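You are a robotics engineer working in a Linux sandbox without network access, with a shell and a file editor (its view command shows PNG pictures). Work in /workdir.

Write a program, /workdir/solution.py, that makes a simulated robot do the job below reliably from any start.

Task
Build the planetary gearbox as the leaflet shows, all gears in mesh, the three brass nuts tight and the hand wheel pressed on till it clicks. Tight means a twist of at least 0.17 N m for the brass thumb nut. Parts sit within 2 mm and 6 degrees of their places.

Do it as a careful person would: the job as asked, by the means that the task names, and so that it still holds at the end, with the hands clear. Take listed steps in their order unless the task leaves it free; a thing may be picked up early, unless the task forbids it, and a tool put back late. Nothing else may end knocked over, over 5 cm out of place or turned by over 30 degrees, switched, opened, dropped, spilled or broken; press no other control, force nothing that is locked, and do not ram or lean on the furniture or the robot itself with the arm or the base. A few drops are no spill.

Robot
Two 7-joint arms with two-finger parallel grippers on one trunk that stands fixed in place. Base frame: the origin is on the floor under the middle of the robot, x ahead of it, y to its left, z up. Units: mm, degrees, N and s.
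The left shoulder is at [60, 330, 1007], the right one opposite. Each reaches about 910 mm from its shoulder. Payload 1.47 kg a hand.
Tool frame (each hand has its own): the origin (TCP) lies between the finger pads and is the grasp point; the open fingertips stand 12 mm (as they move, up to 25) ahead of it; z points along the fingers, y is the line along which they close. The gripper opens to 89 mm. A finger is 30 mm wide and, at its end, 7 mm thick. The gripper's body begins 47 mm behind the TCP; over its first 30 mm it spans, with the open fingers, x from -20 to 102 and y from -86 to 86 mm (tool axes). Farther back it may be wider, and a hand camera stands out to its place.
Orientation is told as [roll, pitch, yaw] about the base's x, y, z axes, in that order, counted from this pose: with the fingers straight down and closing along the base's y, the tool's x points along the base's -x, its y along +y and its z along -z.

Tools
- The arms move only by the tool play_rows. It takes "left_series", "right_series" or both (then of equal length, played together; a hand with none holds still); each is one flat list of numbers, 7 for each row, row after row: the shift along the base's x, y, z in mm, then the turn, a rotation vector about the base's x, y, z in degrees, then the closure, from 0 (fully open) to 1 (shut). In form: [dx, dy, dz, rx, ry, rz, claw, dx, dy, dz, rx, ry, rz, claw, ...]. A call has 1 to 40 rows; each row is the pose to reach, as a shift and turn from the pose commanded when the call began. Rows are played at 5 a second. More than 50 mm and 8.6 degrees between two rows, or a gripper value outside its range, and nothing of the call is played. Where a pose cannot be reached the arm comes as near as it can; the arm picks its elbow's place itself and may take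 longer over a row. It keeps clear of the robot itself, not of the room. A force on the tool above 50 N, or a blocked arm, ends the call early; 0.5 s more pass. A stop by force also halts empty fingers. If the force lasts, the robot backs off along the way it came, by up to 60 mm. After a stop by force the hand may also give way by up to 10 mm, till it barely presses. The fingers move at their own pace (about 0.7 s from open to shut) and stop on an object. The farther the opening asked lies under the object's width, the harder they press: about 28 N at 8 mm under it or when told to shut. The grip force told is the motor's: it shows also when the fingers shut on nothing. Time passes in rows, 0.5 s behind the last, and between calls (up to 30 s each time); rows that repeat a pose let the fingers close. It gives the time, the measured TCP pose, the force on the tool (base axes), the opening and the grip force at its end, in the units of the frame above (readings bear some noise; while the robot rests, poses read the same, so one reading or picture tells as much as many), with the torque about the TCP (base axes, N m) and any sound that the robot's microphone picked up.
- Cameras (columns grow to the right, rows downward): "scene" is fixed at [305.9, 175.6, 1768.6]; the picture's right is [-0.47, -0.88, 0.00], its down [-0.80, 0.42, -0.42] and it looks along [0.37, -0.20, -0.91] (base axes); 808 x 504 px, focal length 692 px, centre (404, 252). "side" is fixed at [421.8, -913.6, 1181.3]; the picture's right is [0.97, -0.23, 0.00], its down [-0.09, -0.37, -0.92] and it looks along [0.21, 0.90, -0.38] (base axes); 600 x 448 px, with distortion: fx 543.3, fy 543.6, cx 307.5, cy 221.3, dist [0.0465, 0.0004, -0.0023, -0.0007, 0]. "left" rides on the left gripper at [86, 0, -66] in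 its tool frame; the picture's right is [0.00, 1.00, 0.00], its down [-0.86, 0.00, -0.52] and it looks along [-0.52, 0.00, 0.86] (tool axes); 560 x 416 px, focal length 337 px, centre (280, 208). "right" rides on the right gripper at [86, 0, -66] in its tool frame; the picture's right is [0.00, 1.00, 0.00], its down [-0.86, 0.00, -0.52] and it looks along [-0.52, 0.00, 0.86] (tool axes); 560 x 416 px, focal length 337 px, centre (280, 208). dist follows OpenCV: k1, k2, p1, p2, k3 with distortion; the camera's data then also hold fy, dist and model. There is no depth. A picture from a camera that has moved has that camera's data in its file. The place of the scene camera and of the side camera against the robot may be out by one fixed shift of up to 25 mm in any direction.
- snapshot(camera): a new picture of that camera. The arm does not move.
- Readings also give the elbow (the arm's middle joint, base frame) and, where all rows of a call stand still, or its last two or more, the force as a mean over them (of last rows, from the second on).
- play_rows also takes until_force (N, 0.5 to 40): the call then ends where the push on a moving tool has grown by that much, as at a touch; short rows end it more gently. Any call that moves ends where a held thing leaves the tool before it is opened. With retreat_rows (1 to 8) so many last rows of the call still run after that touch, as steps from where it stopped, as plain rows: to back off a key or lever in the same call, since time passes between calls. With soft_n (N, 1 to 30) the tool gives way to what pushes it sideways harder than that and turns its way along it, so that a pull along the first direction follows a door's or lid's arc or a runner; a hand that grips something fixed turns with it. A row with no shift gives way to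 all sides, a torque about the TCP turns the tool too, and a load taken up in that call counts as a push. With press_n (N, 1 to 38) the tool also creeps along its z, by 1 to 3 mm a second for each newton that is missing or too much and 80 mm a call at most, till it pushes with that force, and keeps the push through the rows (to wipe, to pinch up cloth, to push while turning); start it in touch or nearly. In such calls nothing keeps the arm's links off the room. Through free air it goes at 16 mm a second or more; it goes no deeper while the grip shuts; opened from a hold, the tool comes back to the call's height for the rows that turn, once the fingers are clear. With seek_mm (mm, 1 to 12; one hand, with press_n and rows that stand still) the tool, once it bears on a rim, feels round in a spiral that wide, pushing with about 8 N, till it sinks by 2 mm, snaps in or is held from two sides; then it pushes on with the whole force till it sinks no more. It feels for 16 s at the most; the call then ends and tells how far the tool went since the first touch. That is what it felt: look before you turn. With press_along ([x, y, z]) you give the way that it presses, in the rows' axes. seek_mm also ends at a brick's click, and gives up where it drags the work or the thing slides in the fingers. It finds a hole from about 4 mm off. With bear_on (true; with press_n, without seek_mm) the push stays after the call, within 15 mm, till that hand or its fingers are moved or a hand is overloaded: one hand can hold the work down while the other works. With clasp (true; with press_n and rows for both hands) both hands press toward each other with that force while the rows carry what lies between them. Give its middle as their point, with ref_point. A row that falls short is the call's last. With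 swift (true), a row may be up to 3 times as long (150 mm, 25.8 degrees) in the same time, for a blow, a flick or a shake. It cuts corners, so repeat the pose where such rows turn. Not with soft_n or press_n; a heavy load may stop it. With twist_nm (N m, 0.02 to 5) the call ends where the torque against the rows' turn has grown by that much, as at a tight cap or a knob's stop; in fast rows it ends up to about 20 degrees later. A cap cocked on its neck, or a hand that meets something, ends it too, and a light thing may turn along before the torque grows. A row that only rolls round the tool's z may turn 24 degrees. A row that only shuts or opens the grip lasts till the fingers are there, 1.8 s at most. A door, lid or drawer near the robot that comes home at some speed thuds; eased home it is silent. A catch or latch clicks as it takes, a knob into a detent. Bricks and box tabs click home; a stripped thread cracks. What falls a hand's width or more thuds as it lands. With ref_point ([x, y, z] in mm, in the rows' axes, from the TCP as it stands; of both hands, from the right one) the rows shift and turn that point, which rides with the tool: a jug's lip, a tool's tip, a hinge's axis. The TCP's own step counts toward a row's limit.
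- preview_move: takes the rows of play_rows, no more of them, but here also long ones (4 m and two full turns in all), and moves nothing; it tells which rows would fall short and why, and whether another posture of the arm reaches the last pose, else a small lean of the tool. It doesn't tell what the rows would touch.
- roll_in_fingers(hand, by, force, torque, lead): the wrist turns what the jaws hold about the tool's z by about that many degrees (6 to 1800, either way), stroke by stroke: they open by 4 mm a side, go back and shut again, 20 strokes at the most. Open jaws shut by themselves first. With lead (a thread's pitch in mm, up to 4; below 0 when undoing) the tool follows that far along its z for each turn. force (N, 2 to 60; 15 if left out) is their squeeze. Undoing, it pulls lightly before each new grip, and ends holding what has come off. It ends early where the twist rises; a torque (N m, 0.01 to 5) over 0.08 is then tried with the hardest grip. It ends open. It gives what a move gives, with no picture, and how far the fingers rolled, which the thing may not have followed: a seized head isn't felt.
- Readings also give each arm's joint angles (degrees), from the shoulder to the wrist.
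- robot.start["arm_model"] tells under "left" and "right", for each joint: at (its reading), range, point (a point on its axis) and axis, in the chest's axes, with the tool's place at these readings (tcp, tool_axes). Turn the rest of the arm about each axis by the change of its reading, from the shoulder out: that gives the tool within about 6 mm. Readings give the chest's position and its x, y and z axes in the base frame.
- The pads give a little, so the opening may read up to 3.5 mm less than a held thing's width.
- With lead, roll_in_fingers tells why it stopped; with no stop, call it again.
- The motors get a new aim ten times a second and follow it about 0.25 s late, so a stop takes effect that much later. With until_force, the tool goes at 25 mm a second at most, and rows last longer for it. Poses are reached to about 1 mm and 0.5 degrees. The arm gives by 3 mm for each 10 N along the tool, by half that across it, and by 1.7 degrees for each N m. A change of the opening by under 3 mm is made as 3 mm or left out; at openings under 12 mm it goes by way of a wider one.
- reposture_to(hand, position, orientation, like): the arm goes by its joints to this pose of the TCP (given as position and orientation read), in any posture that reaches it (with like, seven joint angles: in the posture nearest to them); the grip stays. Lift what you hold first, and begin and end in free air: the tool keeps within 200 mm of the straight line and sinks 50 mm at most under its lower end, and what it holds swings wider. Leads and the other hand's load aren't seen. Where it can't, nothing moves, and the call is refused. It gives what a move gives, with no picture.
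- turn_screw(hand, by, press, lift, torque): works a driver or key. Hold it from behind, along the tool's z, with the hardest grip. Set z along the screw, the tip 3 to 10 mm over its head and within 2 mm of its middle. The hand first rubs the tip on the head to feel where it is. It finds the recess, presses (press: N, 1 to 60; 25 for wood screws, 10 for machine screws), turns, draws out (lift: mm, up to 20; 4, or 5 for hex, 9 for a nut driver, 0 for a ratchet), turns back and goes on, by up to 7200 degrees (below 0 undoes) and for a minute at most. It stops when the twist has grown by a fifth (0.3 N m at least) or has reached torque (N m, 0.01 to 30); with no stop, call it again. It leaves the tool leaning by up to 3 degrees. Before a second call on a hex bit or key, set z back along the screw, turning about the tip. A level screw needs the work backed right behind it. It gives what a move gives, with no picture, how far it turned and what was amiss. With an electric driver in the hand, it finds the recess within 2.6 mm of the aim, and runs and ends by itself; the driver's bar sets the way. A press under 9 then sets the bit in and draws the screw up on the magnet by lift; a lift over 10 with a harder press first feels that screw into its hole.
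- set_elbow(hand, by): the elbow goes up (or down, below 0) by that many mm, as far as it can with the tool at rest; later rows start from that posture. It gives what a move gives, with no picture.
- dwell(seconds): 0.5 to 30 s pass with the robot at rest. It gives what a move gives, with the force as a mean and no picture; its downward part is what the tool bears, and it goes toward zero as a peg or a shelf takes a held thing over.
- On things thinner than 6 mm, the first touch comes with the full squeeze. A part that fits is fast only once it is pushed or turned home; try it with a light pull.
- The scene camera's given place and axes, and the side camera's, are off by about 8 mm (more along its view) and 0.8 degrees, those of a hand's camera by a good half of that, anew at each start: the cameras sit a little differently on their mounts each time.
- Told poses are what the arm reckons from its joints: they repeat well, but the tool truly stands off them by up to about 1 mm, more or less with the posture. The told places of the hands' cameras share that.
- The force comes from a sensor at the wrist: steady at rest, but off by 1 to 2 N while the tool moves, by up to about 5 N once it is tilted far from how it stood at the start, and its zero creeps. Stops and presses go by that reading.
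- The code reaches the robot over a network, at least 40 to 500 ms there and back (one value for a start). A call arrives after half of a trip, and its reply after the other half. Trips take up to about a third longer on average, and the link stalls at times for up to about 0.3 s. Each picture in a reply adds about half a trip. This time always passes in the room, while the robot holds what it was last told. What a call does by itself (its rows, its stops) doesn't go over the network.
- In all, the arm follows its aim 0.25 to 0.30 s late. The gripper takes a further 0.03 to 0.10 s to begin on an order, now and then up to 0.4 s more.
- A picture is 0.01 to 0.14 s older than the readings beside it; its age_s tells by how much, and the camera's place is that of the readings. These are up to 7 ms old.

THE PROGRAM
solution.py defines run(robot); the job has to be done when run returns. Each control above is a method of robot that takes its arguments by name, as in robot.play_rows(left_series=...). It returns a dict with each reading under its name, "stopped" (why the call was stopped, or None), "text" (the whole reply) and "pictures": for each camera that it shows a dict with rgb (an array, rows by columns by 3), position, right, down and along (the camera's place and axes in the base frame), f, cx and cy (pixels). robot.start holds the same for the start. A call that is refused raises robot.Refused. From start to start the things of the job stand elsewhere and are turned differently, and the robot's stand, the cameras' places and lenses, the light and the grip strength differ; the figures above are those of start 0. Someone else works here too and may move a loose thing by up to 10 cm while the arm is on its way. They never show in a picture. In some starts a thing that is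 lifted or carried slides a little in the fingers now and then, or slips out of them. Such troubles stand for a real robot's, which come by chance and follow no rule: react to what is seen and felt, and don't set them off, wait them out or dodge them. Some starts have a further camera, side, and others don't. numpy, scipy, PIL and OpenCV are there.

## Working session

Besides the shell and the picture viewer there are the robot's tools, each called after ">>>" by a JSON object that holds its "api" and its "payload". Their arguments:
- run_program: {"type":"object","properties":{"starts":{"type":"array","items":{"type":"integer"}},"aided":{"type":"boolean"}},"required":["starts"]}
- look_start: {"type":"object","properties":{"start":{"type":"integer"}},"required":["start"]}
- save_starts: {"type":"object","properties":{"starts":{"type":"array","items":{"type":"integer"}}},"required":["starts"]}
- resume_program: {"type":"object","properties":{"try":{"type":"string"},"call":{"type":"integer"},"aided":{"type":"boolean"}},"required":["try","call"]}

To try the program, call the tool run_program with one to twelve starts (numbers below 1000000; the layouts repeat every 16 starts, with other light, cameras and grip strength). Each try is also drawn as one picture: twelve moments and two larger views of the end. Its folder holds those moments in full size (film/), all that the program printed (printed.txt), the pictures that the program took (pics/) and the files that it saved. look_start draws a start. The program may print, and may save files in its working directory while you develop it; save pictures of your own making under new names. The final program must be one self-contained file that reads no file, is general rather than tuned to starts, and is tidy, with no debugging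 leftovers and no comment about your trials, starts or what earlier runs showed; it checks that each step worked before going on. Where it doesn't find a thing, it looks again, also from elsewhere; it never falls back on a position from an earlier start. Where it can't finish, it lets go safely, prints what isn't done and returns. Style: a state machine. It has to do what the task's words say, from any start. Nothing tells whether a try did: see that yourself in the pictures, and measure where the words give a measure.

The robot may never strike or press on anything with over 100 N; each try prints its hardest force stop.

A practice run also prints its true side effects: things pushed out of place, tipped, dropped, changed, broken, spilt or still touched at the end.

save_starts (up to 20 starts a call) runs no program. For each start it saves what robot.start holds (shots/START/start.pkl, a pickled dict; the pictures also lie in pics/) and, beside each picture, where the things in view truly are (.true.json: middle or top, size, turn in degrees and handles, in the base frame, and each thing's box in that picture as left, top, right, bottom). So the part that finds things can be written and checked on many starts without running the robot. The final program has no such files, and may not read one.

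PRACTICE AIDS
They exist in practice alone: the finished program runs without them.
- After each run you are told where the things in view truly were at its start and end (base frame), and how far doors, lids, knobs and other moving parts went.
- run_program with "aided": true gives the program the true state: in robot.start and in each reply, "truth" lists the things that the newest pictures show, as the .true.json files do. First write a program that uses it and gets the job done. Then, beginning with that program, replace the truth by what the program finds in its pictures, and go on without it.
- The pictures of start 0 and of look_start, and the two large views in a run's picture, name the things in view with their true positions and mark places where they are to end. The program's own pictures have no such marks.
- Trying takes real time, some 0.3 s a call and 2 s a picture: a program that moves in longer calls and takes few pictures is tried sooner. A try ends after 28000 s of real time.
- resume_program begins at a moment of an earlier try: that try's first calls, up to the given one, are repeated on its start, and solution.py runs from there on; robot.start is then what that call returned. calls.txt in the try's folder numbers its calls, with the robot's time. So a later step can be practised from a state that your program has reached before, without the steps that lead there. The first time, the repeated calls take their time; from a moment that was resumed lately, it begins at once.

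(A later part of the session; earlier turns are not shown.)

```bash
cd /workdir; cat dev/src/70_setup.py dev/src/75_gearbox.py dev/src/55_grasp.py
```

```text
# ---------------------------------------------------------------- getting about and looking

FINGERS_SHUT = 24.8
SHARP_SUPPORT = 0.78


class Worker:
    """Both arms at the bench: moving about safely and looking at things."""

    def __init__(self, robot):
        self.robot = robot
        self.arms = [Arm(robot, "left"), Arm(robot, "right")]
        self.bench = None

    def travel(self, arm, goal, opening=None, load=None, without=None):
        """Take the hand to a pose over everything in the way, with the other arm parked."""
        for other in self.arms:
            if other is not arm and norm(other.aim[:3, 3] - other.rest_pose()[:3, 3]) > 30:
                self.park(other)
        gap = arm.gap if opening is None else max(opening, arm.gap)
        if not arm.follow(self.bench.route(arm, goal, gap, load, without), opening):
            raise Trouble(f"the {arm.side} arm did not get through")

    def park(self, arm):
        if not arm.follow(self.bench.route(arm, arm.rest_pose(), arm.gap)):
            raise Trouble(f"the {arm.side} arm did not get back")
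        if abs(arm.reading("joint angles")[2]) > 15:
            arm.reposture()

    def look(self, arm):
        view = arm.look()
        read(self.bench, view)
        return view

    def look_from(self, arm, pose, opening=WIDEST):
        self.travel(arm, pose, opening)
        return self.look(arm)

    def overhead(self, arm, target, distance, lean=31):
        """A pose with the camera more or less straight above a target."""
        return arm.within_reach(arm.viewpoint(target, distance, arm.azimuth(target), arm.lean(target, lean)))

    def wide_views(self):
        """Views of the whole bench: from the scene camera first, then from the raised hands."""
        for _ in range(2):
            yield View(self.robot.snapshot(camera="scene")["pictures"]["scene"])
        for arm in self.arms:
            ahead = arm.shoulder * (1, 0, 1) + (540, 0, 200)
            if arm.move(arm.within_reach(frame(ahead, tool_axes(0, (0, -38, 0)))), 0):
                yield arm.look()
            arm.reposture()

    def find_bench(self):
        for view in self.wide_views():
            board = find_board(view)
            if board is not None:
                bench = Bench(board)
                bench.leaflet = find_leaflet(view, board)
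                read(bench, view)
                match = find_base(bench, view, board[:3, 3], 200)
                if match.likely:
                    bench.base = Thing(BASE, match.pose)
                    self.bench = bench
                    return
        raise Trouble("the board and the base are not to be seen")

    def calibrate_hand(self, arm):
        """Find the hand camera's true mount from views all round the base, and the board's height by touch."""
        bench = self.bench
        for distance in (330, 290, 370):
            arm.mount, arm.clarity = np.eye(4), 1.0
            views = [self.look_from(arm, self.overhead(arm, bench.base.pose[:3, 3], distance))]
            matches = [find_base(bench, views[0], bench.base.pose[:3, 3], 120, range(-40, 41, 20))]
            if not matches[0].likely:
                continue
            bench.follow_base(matches[0].pose)
            heading = heading_of(bench.base.pose)
            for pose in bench.viewpoints(arm, carry(bench.base.pose, UP * HOUSING_TOP), 215)[::2]:
                views.append(self.look_from(arm, pose))
                matches.append(find_base(bench, views[-1], bench.base.pose[:3, 3], 45, (-6, 6), [heading]))
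            views, sightings = zip(*[(view, match.pose) for view, match in zip(views, matches) if match.likely])
            pose, arm.mount = calibrate(views, sightings, bench.base.pose, level_known=False)
            shares = [support(BASE, pose, [view]) for view in views]
            if len(views) < 4 or min(shares) < max(0.38, 0.75 * np.median(shares)):
                continue
            bench.follow_base(pose)
            read(bench, views[0])
            level = self.touch_board(arm, views[0])
            pose, arm.mount = calibrate(views, [pose] * len(views), shifted(pose, UP * (level - bench.level)), True)
            bench.follow_base(pose)
            arm.clarity = np.clip(np.median(shares) / SHARP_SUPPORT, 0.65, 1)
            for view in views:
                view.clarity = arm.clarity
            return list(views)
        raise Trouble(f"the {arm.side} camera could not be set on the base")

    def touch_board(self, arm, view):
        """The height of the board, felt with shut fingers on a spot that the view shows to be bare."""
        bench = self.bench
        around = np.array([polar(r, angle) for r in (0, 10, 20, 30) for angle in range(0, 360, 20)])
        spots = carry(bench.board, np.array([(x, y, 0) for x in range(-115, 0, 10) for y in range(-250, 251, 10)]))
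        bare = (view.lookup(view.foreground, spots[:, None] + around) < -0.5).mean(1)
        tools = [frame(spot + UP * fingertip(0), tool_axes(arm.azimuth(spot)))
                 for spot in spots[np.lexsort((norm(spots - bench.base.middle, axis=1), -np.round(bare, 1)))]]
        tried = []
        for tool in tools:
            above = shifted(tool, UP * 16)
            if len(tried) > 2 or any(norm(tool[:3, 3] - place) < 30 for place in tried) or not arm.reaches(above, 20):
                continue
            if bench.clearance(above, 0, bench.cloud(tool[:3, 3], 200)) < 14:
                continue
            tried.append(tool[:3, 3])
            self.travel(arm, above, 0)
            arm.shift(-UP * 30, stride=1.2, until_force=4)
            arm.shift(-UP * 1.5)
            level, felt = arm.pose[2, 3] - FINGERS_SHUT, arm.force[2] > 1.5
            arm.shift(UP * 30)
            if felt and abs(level - bench.level) < 9:
                return level
        raise Trouble("the board could not be felt")

    def survey_views(self, arm, shift=0):
        """Views from above of the arm's half of the bench."""
        places = [(-192, 110, 310, 22), (-192, 330, 310, 22), (60, 330, 330, 31), (60, 110, 330, 31)]
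        targets = [(carry(self.bench.board, vec(x, arm.sign * (y + shift), 0)), *rest) for x, y, *rest in places]
        return [self.look_from(arm, self.overhead(arm, *target), 0) for target in targets]

    def set_up(self):
        """Set both hand cameras on the base, and take stock of the bench."""
        for arm in self.arms:
            arm.reposture()
        self.find_bench()
        bench, views, wide = self.bench, [], []
        for arm in self.arms:
            views += self.calibrate_hand(arm)
            wide += self.survey_views(arm)
        views += wide
        bench.board = fit(BOARD, bench.board, views, vec(10, 10, 0.01, 0.01, 0.01, 2), (10, 7, 5, 3, 2))
        for view in wide:
            read(bench, view)
        bench.table = table_around(bench, wide)
        for view in views:
            read(bench, view)
        update(bench, views)

    def nearest_arm(self, place):
        return min(self.arms, key=lambda arm: norm(place - arm.shoulder))

    def close_views(self, arm, place, distance=165, without=None):
        """Two views of a place, from sides that differ and with little in the way."""
        points = place + np.array([polar(12, angle) for angle in range(0, 360, 45)])
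        rated = []
        for pose in self.bench.viewpoints(arm, place, distance):
            eye = (pose @ arm.camera)[:3, 3]
            hidden = sum(shape.hides(carry(inverse(other), points), carry(inverse(other), eye)).mean()
                         for shape, other in self.bench.blockers(place, without))
            swivel = abs(wrap(bearing_of(pose[:3, 0]) - arm.azimuth(place)))
            rated.append((3 * hidden + norm(eye - place) / 100 + swivel / 400, eye - place, pose))
        pairs = [(a[0] + b[0] + max(0, 36 - angle_between(a[1], b[1])) / 12, a[2], b[2])
                 for a, b in itertools.combinations(rated, 2)]
        if not pairs:
            raise Trouble("there is no room for a close look")
        poses = sorted(min(pairs, key=lambda pair: pair[0])[1:],
                       key=lambda pose: angle_between(pose[:3, 0], arm.aim[:3, 0]))
        return [self.look_from(arm, pose) for pose in poses]

    def inspect(self, thing):
        """Look closely where a part was last seen. Gives the part as it lies there now, if it does."""
        bench, place = self.bench, thing.middle
        views = self.close_views(self.nearest_arm(place), place, 155 + thing.shape.radius, thing)
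        update(bench, views, place, 55 + thing.shape.radius)
        found = min(bench.loose(thing.shape), key=lambda other: norm(other.middle - place), default=None)
        if found is None or norm(found.middle - place) > 25:
            return None
        if not examine(bench, found, views):
            bench.things.remove(found)
            return None
        return found

    def look_around(self, place):
        """Look over the surroundings of a place from higher up."""
        update(self.bench, self.close_views(self.nearest_arm(place), place, 310), place, 150)


def find_base(bench, view, near, reach, heights=(0,), headings=range(0, 90, 10)):
    """The best match of the base in one view, standing at one of the heights above the board as known."""
    matches = []
    for level in bench.level + np.array(heights):
        middle = view.on_level(view.project(near * FLAT + UP * (bench.level + 20)), level + 20) + UP * 22
        pose = likely_poses(BASE, middle, reach, [view], [join(heading) for heading in headings],
                            lambda middles, _: [(level, slice(None))])[0]
        slack = vec(30, 30, 15 if len(heights) > 1 else 0.1, 0.1, 0.1, 30)
        matches += [Match(BASE, pose @ spin(quarter), [view], (), slack, (9, 7, 5, 4, 3, 2))
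                    for quarter in range(0, 360, 90)]
    return max(matches, key=lambda match: match.support)
# ---------------------------------------------------------------- the gearbox, step by step


class Step:
    """One part of the leaflet. Heights are those of its foot over the base's foot.

    It sits at its height and first meets something at its entry. The fingers let go of it short of its seat
    where they would touch first, and push it home with the opening given. The hand comes with a swivel
    where it has to turn the part.
    """

    def __init__(self, shape, height, entry, short=0.0, push_with=0.0, swivel=0.0):
        self.shape = shape
        self.height = height
        self.entry = entry
        self.short = short
        self.push_with = push_with
        self.swivel = swivel


STEPS = [
    Step(LARGE_BEARING, 29.0, 36.4, short=5.5),
    Step(OUTPUT_CARRIER, 18.7, 37.0, short=1.8),
    *[Step(PLANET, 42.9, 52.7)] * 3,
    Step(RING, 36.4, 85.0, push_with=64),
    Step(MIDDLE_CARRIER, 42.9, 53.9, short=2.0),
    *[Step(PLANET, 60.0, 70.9)] * 3,
    Step(RING, 54.4, 85.0, push_with=64),
    Step(SUN, 60.0, 71.0),
    Step(COVER, 72.4, 109.3, push_with=20),
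    Step(SMALL_BEARING, 81.4, 109.3, short=5.0, push_with=12),
    *[Step(NUT, 83.5, 85.0, swivel=115)] * 3,
    Step(SPACER, 88.7, 109.3, push_with=12),
    Step(WHEEL, 101.0, 109.3),
]
CARRIERS = (OUTPUT_CARRIER, MIDDLE_CARRIER)
NUT_TRAVEL = 5.2


def top_stage(bench):
    """The carrier that was put in last, and the planets on it."""
    first = max(k for k, part in enumerate(bench.built) if part.shape in CARRIERS)
    return bench.built[first], [part for part in bench.built[first:] if part.shape is PLANET]


def floating(bench):
    """The built parts that have play and matter to the next step."""
    if bench.fitted(SMALL_BEARING) or not bench.fitted(OUTPUT_CARRIER):
        return []
    if bench.fitted(SUN):
        return bench.fitted(SUN)
    carrier, planets = top_stage(bench)
    return planets if len(planets) == 3 else [carrier] + planets


def seats_for(bench, step):
    """All the poses on the base in which a step's part is in its place.

    The carriers' pins are set in line with the studs; then all planets mesh with a gap toward the axis.
    """
    shape, places, taken = step.shape, [0 * UP], []
    if shape is PLANET:
        places, taken = thirds(PIN_CIRCLE), top_stage(bench)[1]
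    elif shape is NUT:
        places, taken = thirds(STUD_CIRCLE), bench.fitted(NUT)
    return [seat for place in places if all(norm((part.pose[:3, 3] - place)[:2]) > 15 for part in taken)
            for seat in turned_seats(shape, place + UP * step.height)]


def arms_for(bench, arms, step):
    """The arms that reach one of a step's seats from straight above."""
    tools = [frame(carry(bench.base.pose, seat[:3, 3] * FLAT + UP * (step.entry + 55)), HANGING)
             for seat in seats_for(bench, step)]
    return [arm for arm in arms if max(map(arm.spare_reach, tools)) > 12]


def turned_seats(shape, place):
    first = TOOTH_PITCH / 2 if shape is PLANET else 0
    return [frame(place, join(heading)) for heading in np.arange(first, 360, shape.period or 15)]


def mouth_of(bench, step, seat):
    """The seat, shifted and turned to meet the parts below it as they stand now."""
    shape, place, twist = step.shape, seat[:3, 3], 0.0
    if shape is PLANET:
        pins = carry(top_stage(bench)[0].pose, np.array(thirds(PIN_CIRCLE)))
        place = min(pins, key=lambda pin: norm(pin - seat[:3, 3]))
    elif shape in (MIDDLE_CARRIER, SUN):
        planets = top_stage(bench)[1]
        place = np.mean([planet.pose[:3, 3] for planet in planets], 0)
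        phases = [2 * bearing_of(planet.pose[:3, 3] - place) - heading_of(planet.pose) + TOOTH_PITCH / 2
                  for planet in planets]
        twist = wrap(phases[0] + np.mean(wrap(np.array(phases) - phases[0], TOOTH_PITCH)), TOOTH_PITCH)
    elif shape in (SMALL_BEARING, SPACER, WHEEL):
        place = (bench.fitted(SMALL_BEARING) or bench.fitted(SUN))[0].pose[:3, 3]
    return shifted(seat, (place - seat[:3, 3]) * FLAT) @ spin(twist)


def clash_with_ring(planet):
    """How far a planet's teeth stand from the middle of the gaps of a ring on the studs."""
    place = planet.pose[:3, 3] * FLAT
    phase = wrap(heading_of(planet.pose) + 2 * bearing_of(place) - TOOTH_PITCH / 2, TOOTH_PITCH)
    return abs(np.radians(phase)) * PIN_CIRCLE / 2 + 0.55 * max(norm(place) - PIN_CIRCLE, -1)


def off_station(planet):
    """How far a planet is shifted round the axis, and its teeth turned, from its seat."""
    aside = wrap(bearing_of(planet.pose[:3, 3]), 120)
    phase = wrap(heading_of(planet.pose) - TOOTH_PITCH / 2, TOOTH_PITCH)
    return np.radians(abs(aside) + abs(phase) / 2) * PIN_CIRCLE


def gearbox_shape(bench):
    """The base with all that is built on it, as one shape."""
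    shape = Shape("gearbox", 2 * (bench.top - bench.level))
    for part in [Thing(BASE, np.eye(4))] + bench.built:
        shape.join(part.shape, part.pose)
    return shape


def gaps_to(bench, place):
    """How far each loose thing would be from the base at a place."""
    middles = carry(inverse(place), np.reshape([thing.middle for thing in bench.things], (-1, 3)))
    return norm(np.maximum(abs(middles[:, :2]) - 60, 0), axis=1) - [thing.shape.radius for thing in bench.things]


def things_in_way(bench, place, gap=15):
    """The things too near to a place for the base, or to its way there."""
    start = bench.base.pose
    passing = np.min([gaps_to(bench, shifted(start, (place - start)[:3, 3] * k / 5)) for k in range(1, 5)], 0)
    blocking = (gaps_to(bench, place) < gap) | (passing < np.minimum(gap - 12, gaps_to(bench, start) - 3))
    return list(itertools.compress(bench.things, blocking))


def work_places(bench, arms):
    """Places for the base at which a hand reaches all studs from straight above, the best first.

    Each comes with the things that lie in its way.
    """
    heading = heading_of(bench.base.pose)
    axes, rated = join(heading - wrap(heading - heading_of(bench.board), 90)), []
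    for x, y in itertools.product(np.arange(64 - BOARD_HALF[0], 0, 6), np.arange(64 - BOARD_HALF[1], BOARD_HALF[1] - 63, 6)):
        pose = frame(carry(bench.board, vec(x, y, 0)), axes)
        spare = [[arm.spare_reach(frame(carry(pose, stud + UP * 120), HANGING)) for stud in thirds(STUD_CIRCLE)]
                 for arm in arms]
        if np.max(spare, 0).min() < 25:
            continue
        crowd = things_in_way(bench, pose, 22)
        cost = sum(25 if thing.shape in GRIPS else 500 for thing in crowd)
        cost += np.clip(40 - gaps_to(bench, pose), 0, 18).sum() / 3
        rated.append((cost - min(np.max(spare, 0).min(), 45) - min(np.min(spare), 20), pose, crowd))
    return [item[1:] for item in sorted(rated, key=lambda item: item[0])]
# ---------------------------------------------------------------- how the parts are held


class Grip:
    """The round band by which a part is taken, and how it is best held for fitting.

    tips is the fingertips' height on the part, topples the tilt from which it still falls upright,
    and rests are further tilts in which it stays when it is let go.
    """

    def __init__(self, width, band, tips, every=15, first=0, topples=0, rests=()):
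        self.width = width
        self.band = band
        self.middle = sum(band) / 2
        self.depth = self.middle - tips
        self.angles = np.arange(first, 360, every)
        self.topples = topples
        self.rests = rests

    @property
    def opening(self):
        return min(WIDEST, self.width + 9)

    def tool(self, angle, pitch, across, depth):
        """The tool's pose in the part's frame, the band's middle lying across and deep in the pads."""
        axes = turn(UP * angle) @ turn((0, -pitch, 0)) @ HANGING
        return frame(UP * self.middle - axes @ vec(across, 0, fingertip(self.width) - depth), axes)

    def is_firm(self, pitch, across, depth):
        """Whether enough of the band lies on the pads."""
        along = np.linspace(*self.band, 25) - self.middle
        x, z = across + along * np.sin(np.radians(pitch)), depth + along * np.cos(np.radians(pitch))
        length = self.band[1] - self.band[0]
        return np.mean((abs(x) < 13.5) & (z > 0) & (z < 30)) * length >= min(0.8 * length, 4.2)


GRIPS = {
    BASE: Grip(80.8, (27, 36), tips=29.5, every=60),
    LARGE_BEARING: Grip(31.7, (0, 8), tips=3.0, topples=45),
    SMALL_BEARING: Grip(21.6, (0, 7), tips=2.3, topples=45),
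    OUTPUT_CARRIER: Grip(58.1, (19.4, 24.2), tips=18.0, every=10),
    MIDDLE_CARRIER: Grip(58.1, (12.3, 17.1), tips=11.0, every=10),
    PLANET: Grip(24.2, (0, 11), tips=2.3, every=30, first=15, topples=40),
    SUN: Grip(7.8, (14, 48), tips=24.0, topples=20),
    RING: Grip(80.8, (0, 18), tips=5.0, every=60, topples=20),
    COVER: Grip(31.6, (6, 15), tips=7.3, topples=20),
    NUT: Grip(23.6, (4.9, 14.2), tips=5.5, topples=10, rests=(40, 50, 90, 100)),
    SPACER: Grip(14.8, (0, 10), tips=2.3, topples=30),
    WHEEL: Grip(46.0, (10.2, 19.5), tips=9.0, every=30, first=15, topples=10),
}
ACROSS = (0, 3, -3, 5, -5, 8, -8, 10.5, -10.5)
APPROACH = 35.0


class Plan:
    """How an arm is to take a thing, and where to: onto a seat on the base, or to a rest on the bench."""

    def __init__(self, cost, arm, thing, tool, seat=None, rest=None):
        self.cost = cost
        self.arm = arm
        self.thing = thing
        self.tool = tool
        self.seat = seat
        self.rest = rest


def cheapest(plans):
    return min((plan for plan in plans if plan), key=lambda plan: plan.cost, default=None)


def backed_off(tool, distance):
    return shifted(tool, -distance * tool[:3, 2])


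def swivel_of(arm, tool, wanted=0.0):
    """How far the hand's camera is turned from a wanted way, counted from straight ahead of the shoulder."""
    return abs(wrap(bearing_of(tool[:3, 0]) - arm.azimuth(tool[:3, 3])) - wanted)


def grasp_options(arm, thing, pitches, depths):
    """The grasps within the arm's reach, as (cost, angle, pitch, across, depth), the cheapest first."""
    grip, options = GRIPS[thing.shape], []
    for angle, pitch in itertools.product(grip.angles, pitches):
        tool = thing.pose @ grip.tool(angle, pitch, 0, grip.depth)
        slant, roll = 180 - tilt_of(tool), abs(90 - angle_between(tool[:3, 1], UP))
        if slant < 62 and arm.reaches(tool) and arm.reaches(shifted(backed_off(tool, APPROACH), UP * 15), 6):
            cost = (0.03 * abs(pitch) + 0.02 * slant + 0.04 * roll + 0.003 * swivel_of(arm, tool)
                    + 8 / arm.spare_reach(tool))
            options += [(cost + 0.06 * abs(across) + 0.25 * abs(deeper), angle, pitch, across, grip.depth + deeper)
                        for across in ACROSS for deeper in depths if grip.is_firm(pitch, across, grip.depth + deeper)]
    return sorted(options)


def best_grasp(bench, arm, thing, pitches, depths, goal_for):
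    """The best plan to take a thing; goal_for(held) gives the cost and the goal of a hold, if it has one."""
    grip, shape = GRIPS[thing.shape], thing.shape
    own = carry(thing.pose, shape.skin[norm(shape.skin[:, :2], axis=1) > grip.width / 2 + 1])
    cloud = np.vstack([bench.cloud(thing.middle, 170, thing), np.c_[own, np.zeros(len(own))]])
    best, goals = None, {}
    for cost, angle, *hold in grasp_options(arm, thing, pitches, depths):
        kind = (angle % (shape.period or 1), *hold)
        if best and cost > best.cost:
            break
        if kind in goals and goals[kind] is None:
            continue
        tool, room = thing.pose @ grip.tool(angle, *hold), 4.0
        for back, gap in ((0, grip.width), (0, grip.opening), (15, grip.opening), (APPROACH, grip.opening)):
            room = min(room, bench.clearance(backed_off(tool, back), gap, cloud)) if room > 0 else room
        if room > 0 and kind not in goals:
            goals[kind] = goal_for(inverse(grip.tool(angle, *hold)))
        if room > 0 and goals[kind]:
            best = cheapest([best, Plan(cost + 0.3 * (4 - room) + goals[kind][0], arm, thing, tool, **goals[kind][1])])
    return best


def best_seat(bench, arm, step, seats, cloud, held):
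    """Of the seats that are all the same to the gearbox, the easiest for the hand."""
    grip, best = GRIPS[step.shape], None
    tools = [(bench.base.pose @ seat @ inverse(held), seat) for seat in seats]
    for tool, seat in sorted(tools, key=lambda item: swivel_of(arm, item[0], step.swivel)):
        cost = 0.004 * swivel_of(arm, tool, step.swivel) + 15 / max(arm.spare_reach(tool), 1)
        above = shifted(tool, UP * (step.entry - step.height + 25))
        if (best and cost > best[0]) or not (arm.reaches(tool, 15) and arm.reaches(above)):
            continue
        room = min(bench.clearance(shifted(tool, UP * (step.short + up)), gap, cloud)
                   for up, gap in ((0.5, grip.width), (0.5, grip.opening), (12, grip.opening)))
        if room > 0 and (best is None or cost + 0.3 * max(0, 3 - room) < best[0]):
            best = (cost + 0.3 * max(0, 3 - room), {"seat": seat})
    return best


def best_rest(bench, arm, shape, tilts, spots, held):
    """How to set a held part down on one of the spots, given with their clouds, at the least of the tilts."""
    grip = GRIPS[shape]
    upright = turn(-swing_to(tool_axes(0) @ held[:3, 2])) @ tool_axes(0)
    way = -np.sign(held[0, 2])
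    for tilt, drop in itertools.product(tilts, (0, 1.5, 3) if grip.topples else (0,)):
        low = frame(axes=upright @ turn((0, way * tilt, 0)))
        low = shifted(low, UP * (drop - shape.lowest(low @ held)) - shape.middle(low @ held) * FLAT)
        if min(lowest_of_hand(low, gap) for gap in (grip.width, grip.opening)) < 0:
            continue
        for (rank, (spot, cloud)), side in itertools.product(enumerate(spots), (0, 45, -45, 90, -90, 130, -130)):
            tool = shifted(spin(arm.azimuth(spot) + side) @ low, spot)
            if (arm.reaches(tool, 20) and arm.reaches(shifted(backed_off(tool, APPROACH), UP * 20))
                    and all(bench.clearance(tool, gap, cloud) > 0 for gap in (grip.width, grip.opening))):
                return 0.3 * rank + 0.06 * tilt + 0.4 * drop, {"rest": tool}
    return None


def plan_fitting(bench, arms, thing, step):
    """A plan that takes a part straight to its seat, held nearly square to the hand."""
    seats, cloud = seats_for(bench, step), bench.cloud(bench.base.middle, 220, thing)
    return cheapest(best_grasp(bench, arm, thing, (0,) if step.shape is NUT else range(-15, 16, 5), (0, -1.5),
                               functools.partial(best_seat, bench, arm, step, seats, cloud)) for arm in arms)


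def spots_for(bench, arm, thing, keep_off=(), takers=()):
    return [(spot, bench.cloud(spot, 170, thing)) for spot in bench.free_spots(arm, thing, keep_off, takers or [arm])]


def plan_moving(bench, arms, thing, keep_off=(), takers=()):
    """A plan that sets a part down in a free place within easy reach, upright or at least nearer to it."""
    grip, plans = GRIPS[thing.shape], []
    tilts = [*range(0, grip.topples + 1, 5), *(tilt for tilt in grip.rests if tilt < tilt_of(thing.pose) - 30)]
    for arm in arms:
        spots = spots_for(bench, arm, thing, keep_off, [] if arm in takers else takers)
        plans.append(best_grasp(bench, arm, thing, range(-175, 180, 5), (0, -1.5, -3, 2),
                                functools.partial(best_rest, bench, arm, thing.shape, tilts, spots)))
    return cheapest(plans)


def plan_shifting_base(bench, arms, place):
    """A plan that takes the base, upright, to a new place."""
    def goal_for(arm, held):
        tool = place @ inverse(held)
        return (0, {"rest": tool}) if arm.reaches(shifted(tool, UP * 40)) else None

    return cheapest(best_grasp(bench, arm, bench.base, range(-20, 21, 5), (0,), functools.partial(goal_for, arm))
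                    for arm in arms)
```

```bash
cd /workdir; for s in 33 34 37 38 39 40 41 42 43 46 47; do echo "== $s $(grep -E '^CHECK' runs/022_start$s/log.txt | tail -1) TIGHT $(grep TIGHT runs/022_start$s/log.txt | awk '{printf "%s ",$2}') $(grep -o 'WHEEL foot [0-9.]*' runs/022_start$s/log.txt) heard: $(grep -o "'heard': '[a-z, ]*'" runs/022_start$s/log.txt | cut -d"'" -f4 | tr '\n' '|')"; grep -E -B3 "^TROUBLE" runs/022_start$s/log.txt | grep -v -E "^CHECK|^--|box|settled" | sed -e 's/  */ /g' | cut -c1-190; done
```

```text
== 33 CHECK 698 t2162 finish TIGHT 1767.0 1672.0 1817.0  WHEEL foot 101.0 heard: snap|snap|
 inspect ring v76 [803.61 30.5 753.5 ] h57.6 t0.0
TROUBLE move_part the ring is no longer where it was [5, 26]
 !stop t1337.8 p[574.4 -93.5 833.65] F[-1.1 0.1 0.3] M[-0.01, -0.15, -0.04] g14.0/0.2 stopped in row 9 (right hand): the held thing left the tool; 
 stopped in row 9 (right hand): the held thing left the tool; the commanded pose is now the measured one [-25.8 -86.7 -44.8]
TROUBLE fit_part the right arm did not get through [1, 22]
== 34 CHECK 818 t2703 finish TIGHT 1738.0 1906.0 1702.0  WHEEL foot 100.7 heard: thud|thud|snap|snap|
 inspect planet v49 [ 600.65 -104.36 753.9 ] h-22.2 t0.0
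TROUBLE fetch the planet is not in the hand [0, 50]
 held0 v179 [-16.91 -0.43 25.04] p74.6 r0.2 h-114.8 0.61
 !stop t1574.3 p[585.1 163.6 812.72] F[0.1 0. 0.5] M[0.07, -0.02, 0.01] g14.1/0.2 stopped in row 16 (left hand): the held thing left the tool; 
 stopped in row 16 (left hand): the held thing left the tool; the commanded pose is now the measured one [-19. -35.9 19.6]
TROUBLE move_part the left arm did not get through [67, 3]
 * t2302.3 p[626.6 -37.2 883.52] F[0.3 0.2 0.9] M[-0.04, 0.03, 0.04] g13.7/0.0 stopped in row 9 (left hand): the held thing left the tool; {'heard': 'thud'}
 !stop t2302.3 p[626.6 -37.2 883.52] F[0.3 0.2 0.9] M[-0.04, 0.03, 0.04] g13.7/0.0 stopped in row 9 (left hand): the held thing left the tool; {'heard': 'thud'}
 stopped in row 9 (left hand): the held thing left the tool; the commanded pose is now the measured one [-51.8 -73.1 5. ]
TROUBLE fit_part the left arm did not get through [9, -6]
== 37 CHECK 685 t2036 finish TIGHT 1721.0 1709.0 1704.0  WHEEL foot 101.1 heard: snap|snap|
== 38 CHECK 868 t2464 finish TIGHT 1734.0 1663.0 1688.0  WHEEL foot 100.6 heard: snap|snap|
 !stop t1339.9 p[613.8 20.7 871.45] F[-0.6 0.4 0.9] M[-0.07, -0.07, 0.03] g31.5/25.4 stopped in row 9 (right hand): the force on the tool changed 
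 [ 0.1 0.5 13.7]
 lowered 12.7 lat [0.8 1. ] mouth [0. 0.] 0.0 F [-0.6 0.4 0.9]
TROUBLE fit_part the cover does not go in [5, 18]
 inspect small bearing v184 [ 538.56 -409.43 750.4 ] h166.2 t89.6
TROUBLE move_part the small bearing is no longer where it was [3, 24]
 !stop t2322.9 p[ 606.6 -370.1 822.35] F[0. 1. 0.] M[-0.12, -0.06, 0.05] g35.9/0.1 stopped in row 7 (right hand): the held thing left the tool; {'stops so far': '1, the hardest at 50 N'}
 stopped in row 7 (right hand): the held thing left the tool; the commanded pose is now the measured one [ -7.6 -388.9 -79.3]
TROUBLE fit_part the right arm did not get through [-12, 0]
 !stop t2363.7 p[ 609.8 -277.3 832.55] F[-0.2 0.6 -0.2] M[-0.06, -0.08, 0.07] g35.7/0.0 stopped in row 8 (right hand): the held thing left the tool; {'stops so far': '1, the hardest at 50 N'
 stopped in row 8 (right hand): the held thing left the tool; the commanded pose is now the measured one [ -7.1 -296.6 -70.2]
TROUBLE fit_part the right arm did not get through [-11, 6]
== 39 CHECK 825 t2443 finish TIGHT 1731.0 1698.0 1709.0  WHEEL foot 101.3 heard: snap|snap|
 grip ring left g81.5 F[0.5 0.4 0.5] [-5.34 -0. 20.56] p5.1 r0.0 h119.9
 held0 v147 [-5.22 0.44 20.34] p5.5 r-0.1 h120.0 0.60
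TROUBLE fit_part the ring does not show in the hand as it should [6, 13]
 inspect nut v219 [ 533.75 -361.59 739.8 ] h0.3 t0.0
TROUBLE fetch the nut is no longer where it was [-2, -4]
 !stop t2130.2 p[ 589.6 -207.3 830.15] F[ 0.6 1.1 -0.4] M[-0.17, 0.09, -0.02] g13.7/0.1 stopped in row 9 (right hand): the held thing left the tool; 
 stopped in row 9 (right hand): the held thing left the tool; the commanded pose is now the measured one [ -72.4 -132.1 -48.5]
TROUBLE fit_part the right arm did not get through [-2, 15]
== 40 CHECK 773 t2218 finish TIGHT 1836.0 1673.0 1740.0  WHEEL foot 100.7 heard: snap|snap|
 !stop t404.9 p[608.8 6.7 897.06] F[-0.1 0.5 0.7] M[-0.08, -0.03, -0.01] g13.9/0.1 stopped in row 7 (right hand): the held thing left the tool; 
 stopped in row 7 (right hand): the held thing left the tool; the commanded pose is now the measured one [-3.4 42. 53.9]
TROUBLE fit_part the right arm did not get through [7, 27]
 !stop t525.4 p[628.2 91.8 856.85] F[ 0.1 -0.1 -0.2] M[0.03, 0.02, -0.01] g13.9/0.0 stopped in row 5 (left hand): the held thing left the tool; 
 stopped in row 5 (left hand): the held thing left the tool; the commanded pose is now the measured one [14.9 90.4 14.5]
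TROUBLE fit_part the left arm did not get through [16, 10]
 !stop t1277.2 p[ 736.4 -359.4 824.96] F[-0.2 0.3 0.2] M[-0.08, -0.02, -0.03] g22.0/0.0 stopped in row 5 (right hand): the held thing left the tool; 
 stopped in row 5 (right hand): the held thing left the tool; the commanded pose is now the measured one [ 112.7 -342. -79.4]
TROUBLE fit_part the right arm did not get through [-3, 25]
 !stop t1655.8 p[ 593.7 -218. 823.36] F[-0.5 -0.1 0.4] M[-0.02, -0.07, -0.04] g13.6/0.0 stopped in row 8 (right hand): the held thing left the tool; 
 stopped in row 8 (right hand): the held thing left the tool; the commanded pose is now the measured one [ -4.9 -240.3 -55.2]
TROUBLE fit_part the right arm did not get through [-3, 11]
== 41 CHECK 767 t2403 finish TIGHT 1725.0 1697.0 1687.0  WHEEL foot 101.2 heard: snap|snap|
 !stop t1180.8 p[514.4 -35. 776.88] F[ 0.4 0.2 -0.2] M[-0.06, 0.02, -0.04] g30.8/0.0 stopped in row 9 (left hand): the force on the tool changed 
 [-1. 0.3 5.7]
TROUBLE move_part the hand met something on its way to the small bearing [26, -2]
 !stop t1435.4 p[599.6 55.4 868.48] F[0.1 0.3 0.3] M[-0.04, 0.01, 0.02] g21.2/25.7 stopped in row 36 (left hand): the force on the tool changed {'stops so far': '1, the hardest at 50 N'}
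 [-0.4 -0.2 3.1]
 lowered 7.1 lat [ 0.4 -0.1] mouth [-0.5 0.1] 0.0 F [0.1 0.3 0.3]
TROUBLE fit_part the small bearing does not go in [15, -4]
== 42 CHECK 800 t2513 finish TIGHT 1726.0 1723.0 1739.0  WHEEL foot 101.3 heard: snap|snap|
== 43 CHECK 662 t2116 finish TIGHT 1862.0 1671.0 1693.0  WHEEL foot 100.8 heard: snap|snap|
== 46 CHECK 763 t2329 finish hand wheel TIGHT 1818.0 1734.0 1689.0   heard: thud, thud|
 !stop t927.5 p[642.1 -43.7 853.64] F[-0.1 -0.1 1.1] M[0.01, 0.0, 0.0] g24.0/23.3 stopped in row 11 (left hand): the force on the tool changed 
 [-0.6 7.1 11. ]
 lowered 10.0 lat [-0.2 6.4] mouth [-0.4 7. ] 0.0 F [-0.1 -0.1 1.1]
TROUBLE fit_part the planet does not go in [15, 6]
== 47 CHECK 729 t2375 finish TIGHT 1709.0 1704.0 1688.0  WHEEL foot 101.0 heard: snap|snap|
 !stop t478.1 p[644.4 -69.9 880.86] F[ 0.9 -0.1 0. ] M[0.01, 0.14, -0.02] g13.7/0.0 stopped in row 7 (left hand): the held thing left the tool; 
 stopped in row 7 (left hand): the held thing left the tool; the commanded pose is now the measured one [16.5 28.1 38.5]
TROUBLE fit_part the left arm did not get through [21, 6]
 !stop t1114.1 p[ 644. -185.3 887.18] F[ 0.5 -0.3 -0.5] M[0.05, 0.05, -0.02] g0.0/21.7 stopped in row 14 (right hand): the held thing left the tool 
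 stopped in row 14 (right hand): the held thing left the tool; the commanded pose is now the measured one [ 4.8 -65.6 5.9]
TROUBLE fit_part the right arm did not get through [-1, 20]
```

```bash
cd /workdir; grep -n "stops so far" runs/022_start38/log.txt | head -1 | cut -c1-50; grep -n "stops so far" runs/022_start41/log.txt | head -1| cut -c1-50; grep -E "^CHECK" runs/022_start38/log.txt | grep -E "cover|bearing" | head -30 | tr '\n' ';'; echo;  grep -E "^CHECK" runs/022_start41/log.txt | grep -E "sun|cover|small" | head -30 | tr '\n' ';'
```

```text
404:  !stop t1533.4 p[ 587.2  -331.6   783.45] F[0
309:  !stop t1250.7 p[514.3  -36.5  770.06] F[-2. 
CHECK 48 t117 make_room large bearing;CHECK 52 t155 plan_move large bearing;CHECK 52 t155 move_part large bearing;CHECK 62 t178 choose large bearing;CHECK 62 t178 make_room large bearing;CHECK 66 t189 plan_move large bearing;CHECK 66 t189 move_part large bearing;CHECK 76 t211 choose large bearing;CHECK 76 t211 make_room large bearing;CHECK 80 t219 plan_move large bearing;CHECK 80 t219 move_part large bearing;CHECK 90 t240 choose large bearing;CHECK 90 t240 make_room large bearing;CHECK 94 t248 plan_move large bearing;CHECK 94 t248 move_part large bearing;CHECK 104 t271 choose large bearing;CHECK 104 t271 make_room large bearing;CHECK 108 t281 plan_move large bearing;CHECK 108 t281 move_part large bearing;CHECK 118 t304 choose large bearing;CHECK 118 t304 make_room large bearing;CHECK 118 t304 shift_base large bearing;CHECK 144 t370 choose large bearing;CHECK 149 t383 fetch large bearing;CHECK 155 t398 fit_part large bearing;CHECK 166 t423 check large bearing;CHECK 488 t1159 choose cover;CHECK 492 t1169 fetch cover;CHECK 498 t1182 fit_part cover;CHECK 543 t1344 recover cover;
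CHECK 397 t1015 choose input sun;CHECK 402 t1034 fetch input sun;CHECK 408 t1044 fit_part input sun;CHECK 416 t1068 check input sun;CHECK 420 t1073 choose cover;CHECK 424 t1083 fetch cover;CHECK 430 t1108 fit_part cover;CHECK 441 t1140 check cover;CHECK 445 t1146 choose small bearing;CHECK 449 t1157 plan_move small bearing;CHECK 449 t1157 move_part small bearing;CHECK 453 t1181 recover small bearing;CHECK 462 t1206 review small bearing;CHECK 465 t1217 choose small bearing;CHECK 470 t1234 plan_move small bearing;CHECK 470 t1234 move_part small bearing;CHECK 480 t1263 choose small bearing;CHECK 484 t1270 fetch small bearing;CHECK 492 t1310 fit_part small bearing;CHECK 527 t1440 recover small bearing;CHECK 540 t1466 review small bearing;CHECK 542 t1472 choose small bearing;CHECK 546 t1479 fetch small bearing;CHECK 552 t1500 fit_part small bearing;CHECK 563 t1530 check small bearing;
```

```bash
cd /workdir; X='settled' W=190 dev/lg 022_start38 492 620 | sed -e "s/{'stops so far.*//" -e 's/stopped in row.*changed/touch/'
```

```text
CHECK 492 t1169 fetch cover
 grip cover right g31.9 F[-0.1 0.5 0.4] [-0.75 0. 33.09] p4.7 r-0.0 h0.2
 held0 v167 [-0.54 -0.59 33.24] p4.8 r-0.1 h0.2 0.62
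CHECK 498 t1182 fit_part cover
 held v168 [-0.83 -0.28 32.92] p4.9 r-0.1 h0.6 0.44
 box [168] [615.16 20.34 753.43] h-0.0 t0.0 0.66
 held v169 [-0.75 -0.22 32.86] p4.9 r-0.1 h0.5 0.45
 box [169] [615.28 20.44 753.47] h-0.0 t0.0 0.65
 held v170 [-0.73 -0.69 32.93] p4.9 r-0.1 h0.5 0.47
 box [170] [615.3 20.46 753.49] h0.0 t0.0 0.65
 !stop t1212.1 p[613.6 21.4 871.85] F[0. 1.4 0.8] M[-0.19, -0.05, 0.01] g31.5/25.8 touch
 [0.7 0.7 9.1]
 lowered 13.1 lat [0.3 1.7] mouth [0. 0.] 0.0 F [0. 1.4 0.8]
 !stop t1230.5 p[614.2 19.9 871.85] F[-0.1 1.6 1.4] M[-0.23, -0.05, 0.02] g31.5/26.3 touch
 [0.5 -0.5 14.1]
 lowered 13.1 lat [1.1 0.2] mouth [0.9 -0.] 0.0 F [-0.1 1.6 1.4]
 !stop t1250.3 p[612.9 19.9 871.65] F[-0.7 0.8 0.9] M[-0.17, -0.14, 0.01] g31.5/26.0 touch
 [-0.9 -0.4 13.9]
 lowered 12.9 lat [-0.6 0.2] mouth [-0.9 0.] 0.0 F [-0.7 0.8 0.9]
 !stop t1268.9 p[613.7 19.7 871.65] F[-0.5 1.1 1.] M[-0.22, -0.1, 0.0] g31.5/25.8 touch
 [0.1 -0.2 13.9]
 lowered 12.9 lat [0.7 0.] mouth [-0. -0.8] 0.0 F [-0.5 1.1 1.]
 !stop t1284.2 p[612.8 20. 871.65] F[-0.3 1.5 1.] M[-0.18, -0.11, 0.01] g31.5/25.9 touch
 [-0.4 0.6 13.9]
 lowered 12.9 lat [-0.2 0.3] mouth [0. 0.8] 0.0 F [-0.3 1.5 1.]
 !stop t1302.8 p[614.4 20. 871.55] F[-0.2 1.3 0.9] M[-0.18, -0.04, 0.02] g31.5/26.0 touch
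 [0.9 -0.1 13.8]
 lowered 12.8 lat [1.1 0.3] mouth [1.8 -0.] 0.0 F [-0.2 1.3 0.9]
 !stop t1321.1 p[612.6 20.2 871.45] F[0. 1.3 0.6] M[-0.21, -0.05, 0.03] g31.5/25.0 touch
 [-1.5 0.1 13.7]
 lowered 12.7 lat [-0.7 0.5] mouth [-1.8 0.] 0.0 F [0. 1.3 0.6]
 !stop t1339.9 p[613.8 20.7 871.45] F[-0.6 0.4 0.9] M[-0.07, -0.07, 0.03] g31.5/25.4 touch
 [0.1 0.5 13.7]
 lowered 12.7 lat [0.8 1.] mouth [0. 0.] 0.0 F [-0.6 0.4 0.9]
TROUBLE fit_part the cover does not go in [5, 18]
CHECK 543 t1344 recover cover
 !stop t1352.8 p[656.7 -163.2 786.85] F[-0.2 1. 0.5] M[-0.12, -0.07, 0.02] g31.5/26.1 touch
 [-0.1 -0.6 3.7]
 box [171] [616.58 20.36 753.44] h-0.8 t0.0 0.66
CHECK 557 t1382 review cover
 box [174] [616.14 20.32 753.78] h-0.8 t0.0 0.62
 float v174 [-1.2 -0.2]h30.0
CHECK 559 t1388 choose cover
 inspect cover v176 [657.5 -162.95 753.3] h9.4 t0.0
CHECK 565 t1404 fetch cover
 grip cover right g31.9 F[0. 0.6 -0.1] [0.79 -0. 32.64] p-0.2 r0.0 h-30.0
 held0 v178 [1.27 -0.5 32.85] p-0.2 r-0.1 h-29.8 0.51
CHECK 571 t1425 fit_part cover
 held v179 [1.1 -0.95 33.56] p-0.1 r0.1 h-30.1 0.60
 box [179] [615.04 20.96 753.56] h0.0 t0.0 0.65
 held v180 [1.04 -0.6 33.19] p-0.1 r0.0 h-30.0 0.59
 box [180] [615. 20.74 753.64] h-0.0 t0.0 0.65
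 lowered 0.8 lat [0.1 -0.1] mouth [0. 0.] 0.0 F [-0.6 0.3 3.3]
CHECK 579 t1447 check cover
 box [182] [615.13 20.93 753.14] h-0.1 t0.0 0.78
 float v182 [-1.3 -0.1]h20.0
 SEATED cover v182 [-0.4 0. 0.9] h-0.1 t0.6 s0.70 f0.91 d0.2
 float v182 [-1.3 -0.1]h20.0
CHECK 583 t1451 choose small bearing
 inspect small bearing v184 [538.56 -409.43 750.4] h166.2 t89.6
CHECK 587 t1461 plan_move small bearing
CHECK 587 t1461 move_part small bearing
TROUBLE move_part the small bearing is no longer where it was [3, 24]
CHECK 589 t1467 recover small bearing
 box [186] [616.55 20.42 753.52] h-0.8 t0.0 0.69
CHECK 600 t1493 review small bearing
 box [189] [616.28 20.45 753.71] h-0.8 t0.0 0.67
 float v189 [-1.1 -0.3]h-18.0
CHECK 603 t1502 choose small bearing
 inspect small bearing v191 [538.65 -409.19 749.79] h4.1 t88.5
CHECK 608 t1514 plan_move small bearing
CHECK 608 t1514 move_part small bearing
 grip small bearing right g22.1 F[0. 0.5 0.6] [7.32 -0.01 25.81] p65.1 r0.2 h-0.2
 held0 v193 [8.06 -0.1 25.44] p65.8 r-1.2 h-0.2 0.46
 !stop t1533.4 p[587.2 -331.6 783.45] F[0.2 1.1 0.7] M[-0.19, 0.0, 0.01] g21.6/24.6 stopped in row 10 (right hand): the force on the tool passed 
 stopped in row 10 (right hand): the force on the tool passed its limit at 50 N (the readings are from after the stop); the commanded pose is now the m [0.5 -1. 2.7]
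CHECK 618 t1536 choose small bearing
 inspect small bearing v195 [596.36 -321.9 753.3] h-0.0 t0.0
```

```bash
cd /workdir; X='settled' W=190 dev/lg 022_start41 430 565 | sed -e "s/{'stops so far.*//" -e 's/stopped in row.*changed/touch/'
```

```text
CHECK 430 t1108 fit_part cover
 held v147 [0.49 -0.45 32.93] p0.4 r-0.6 h-0.2 0.60
 box [147] [599.11 56.55 753.83] h1.0 t0.0 0.61
 held v148 [0.71 -0.33 32.91] p0.4 r-0.6 h-0.2 0.61
 box [148] [599.36 56.36 753.84] h1.0 t0.0 0.61
 held v149 [0.75 -0.49 32.83] p0.4 r-0.5 h-0.2 0.61
 box [149] [599.41 56.62 753.87] h1.0 t0.0 0.60
 lowered 0.8 lat [0.4 0.1] mouth [0. 0.] 0.0 F [-1.6 -0.9 3.1]
CHECK 441 t1140 check cover
 box [151] [599.22 56.63 753.85] h0.9 t0.0 0.76
 float v151 [-0.3 0.6]h-42.5
 SEATED cover v151 [0.3 -0.2 1.3] h0.0 t0.5 s0.70 f0.92 d0.7
 float v151 [-0.3 0.6]h-45.0
CHECK 445 t1146 choose small bearing
 inspect small bearing v153 [531.79 -36.61 749.36] h0.9 t81.8
CHECK 449 t1157 plan_move small bearing
CHECK 449 t1157 move_part small bearing
 !stop t1180.8 p[514.4 -35. 776.88] F[0.4 0.2 -0.2] M[-0.06, 0.02, -0.04] g30.8/0.0 touch
 [-1. 0.3 5.7]
TROUBLE move_part the hand met something on its way to the small bearing [26, -2]
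CHECK 453 t1181 recover small bearing
 box [155] [599.44 56.2 753.94] h0.4 t0.0 0.66
CHECK 462 t1206 review small bearing
 box [158] [599.56 56.57 754.21] h0.4 t0.0 0.63
 float v158 [-0.5 0.1]h-45.0
CHECK 465 t1217 choose small bearing
 inspect small bearing v160 [533.03 -37.19 751.21] h155.4 t85.6
CHECK 470 t1234 plan_move small bearing
CHECK 470 t1234 move_part small bearing
 !stop t1250.7 p[514.3 -36.5 770.06] F[-2. 1.4 -1.2] M[-0.06, -0.41, -0.05] g21.2/23.8 stopped in row 2 (right hand): the force on the tool passed 
 stopped in row 2 (right hand): the force on the tool passed its limit at 50 N (the readings are from after the stop); the commanded pose is now the me [-0.6 -0.9 -0.3]
 grip small bearing right g21.2 F[-2. 1.4 -1.2] [0.23 -0. 26.97] p-40.0 r0.0 h143.1
 held0 v162 [0.03 -0.85 26.48] p-41.5 r-1.3 h142.1 0.73
 !stop t1259.5 p[593.3 -97.9 784.06] F[-0.7 -0.9 0.7] M[0.15, -0.1, -0.01] g21.2/24.6 touch
 [0.2 0. 3.4]
CHECK 480 t1263 choose small bearing
 inspect small bearing v164 [585.01 -101.14 753.8] h173.2 t0.0
CHECK 484 t1270 fetch small bearing
 grip small bearing left g21.2 F[0.2 0.2 0.2] [1.12 0.03 26.88] p-0.2 r-0.5 h-149.8
 held0 v166 [1.85 -0.35 26.89] p-0.2 r-0.5 h-149.8 0.61
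CHECK 492 t1310 fit_part small bearing
 held v167 [2.03 -0.37 26.27] p-4.9 r-0.8 h-149.8 0.70
 box [167] [599.3 56.41 754.06] h0.4 t0.0 0.60
 held v168 [2. -0.39 25.95] p-4.8 r-0.8 h-149.7 0.68
 box [168] [599.3 56.46 753.95] h0.3 t0.0 0.59
 !stop t1326.3 p[598.9 55.8 882.18] F[0.2 0. 0.6] M[-0.04, -0.02, 0.02] g21.2/25.8 touch
 [-0.6 0.5 16.8]
 lowered 20.8 lat [-0.2 0.3] mouth [-0.5 0.1] 0.0 F [0.2 0. 0.6]
 lowered 6.9 lat [0.2 -0.4] mouth [0.3 -0.3] 0.0 F [-0.8 0.9 4.1]
 lowered 6.8 lat [0.5 -0.2] mouth [-1.3 0.6] 0.0 F [-0.4 0.1 2.4]
 !stop t1372.7 p[600. 55.3 868.58] F[-0.3 0.4 1.] M[-0.07, -0.03, 0.02] g21.2/25.4 touch
 [0.8 -0.3 3.2]
 lowered 7.2 lat [0.8 -0.5] mouth [-0.9 -0.6] 0.0 F [-0.3 0.4 1.]
 !stop t1389.2 p[599.5 55.5 868.58] F[0.1 0.3 1.3] M[-0.05, 0.01, 0.02] g21.2/26.2 touch
 [-0.2 0.6 3.2]
 lowered 7.2 lat [0.5 -0.1] mouth [-0.1 0.8] 0.0 F [0.1 0.3 1.3]
 !stop t1405.7 p[599.5 55.3 868.48] F[0.6 0.2 0.4] M[-0.04, 0.07, 0.02] g21.2/25.8 touch
 [-0.7 -0.5 3.1]
 lowered 7.1 lat [0.5 -0.5] mouth [1.1 -0.8] 0.0 F [0.6 0.2 0.4]
 !stop t1418.9 p[598.9 56. 868.58] F[0.6 0.3 0.6] M[-0.06, 0.08, 0.03] g21.2/25.9 touch
 [0.1 0.6 3.2]
 lowered 7.2 lat [-0.3 0.3] mouth [-2. 1.] 0.0 F [0.6 0.3 0.6]
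 !stop t1435.4 p[599.6 55.4 868.48] F[0.1 0.3 0.3] M[-0.04, 0.01, 0.02] g21.2/25.7 touch
 [-0.4 -0.2 3.1]
 lowered 7.1 lat [0.4 -0.1] mouth [-0.5 0.1] 0.0 F [0.1 0.3 0.3]
TROUBLE fit_part the small bearing does not go in [15, -4]
CHECK 527 t1440 recover small bearing
 !stop t1448.1 p[628.8 196.9 781.68] F[0.3 0.4 -0.3] M[-0.1, 0.02, 0.02] g21.2/26.2 touch
 [-0.2 -0.3 2.1]
 box [169] [598.89 56.7 754.07] h0.4 t0.0 0.67
CHECK 540 t1466 review small bearing
 box [172] [599.22 56.53 754.34] h0.4 t0.0 0.65
 float v172 [-0.5 0.1]h-55.0
CHECK 542 t1472 choose small bearing
 inspect small bearing v174 [627.49 198.03 753.8] h-163.0 t0.0
CHECK 546 t1479 fetch small bearing
 grip small bearing left g21.2 F[0.4 -0.1 -0.4] [-0. -0.01 27.27] p0.1 r0.2 h-150.1
 held0 v176 [0.12 -0.68 27.28] p0.1 r0.2 h-150.1 0.57
CHECK 552 t1500 fit_part small bearing
 held v177 [0.1 -0.45 27.85] p0.1 r0.2 h-150.1 0.56
 box [177] [599.03 56.49 754.11] h0.2 t0.0 0.63
 held v178 [0.54 -0.32 27.66] p-5.4 r0.5 h-150.0 0.67
 box [178] [599.21 56.29 754.33] h0.3 t0.0 0.63
 held v179 [0.56 -0.5 27.62] p-5.4 r0.5 h-150.0 0.59
 box [179] [599.27 56.36 754.28] h0.3 t0.0 0.60
 lowered 4.9 lat [0.5 0.] mouth [-0.5 0.1] 0.0 F [0.1 0.2 2.2]
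CHECK 563 t1530 check small bearing
 box [181] [599.74 56.61 754.01] h0.3 t0.0 0.56
 float v181 
 SEATED small bearing v181 [0.5 -0. 4.8] h0.1 t2.7 s0.77 f0.99 d0.2
 box [182] [599.11 56.58 753.88] h0.3 t0.0 0.53
 !stop t1552.2 p[600.4 56. 868.18] F[0.2 -0.2 0.6] M[0.0, 0.1, 0.01] g12.1/0.1 touch
 [0.4 -0. 7.]
 pushed 0.5
 box [184] [599.59 57.1 754.15] h0.4 t0.0 0.57
 float v184 
```

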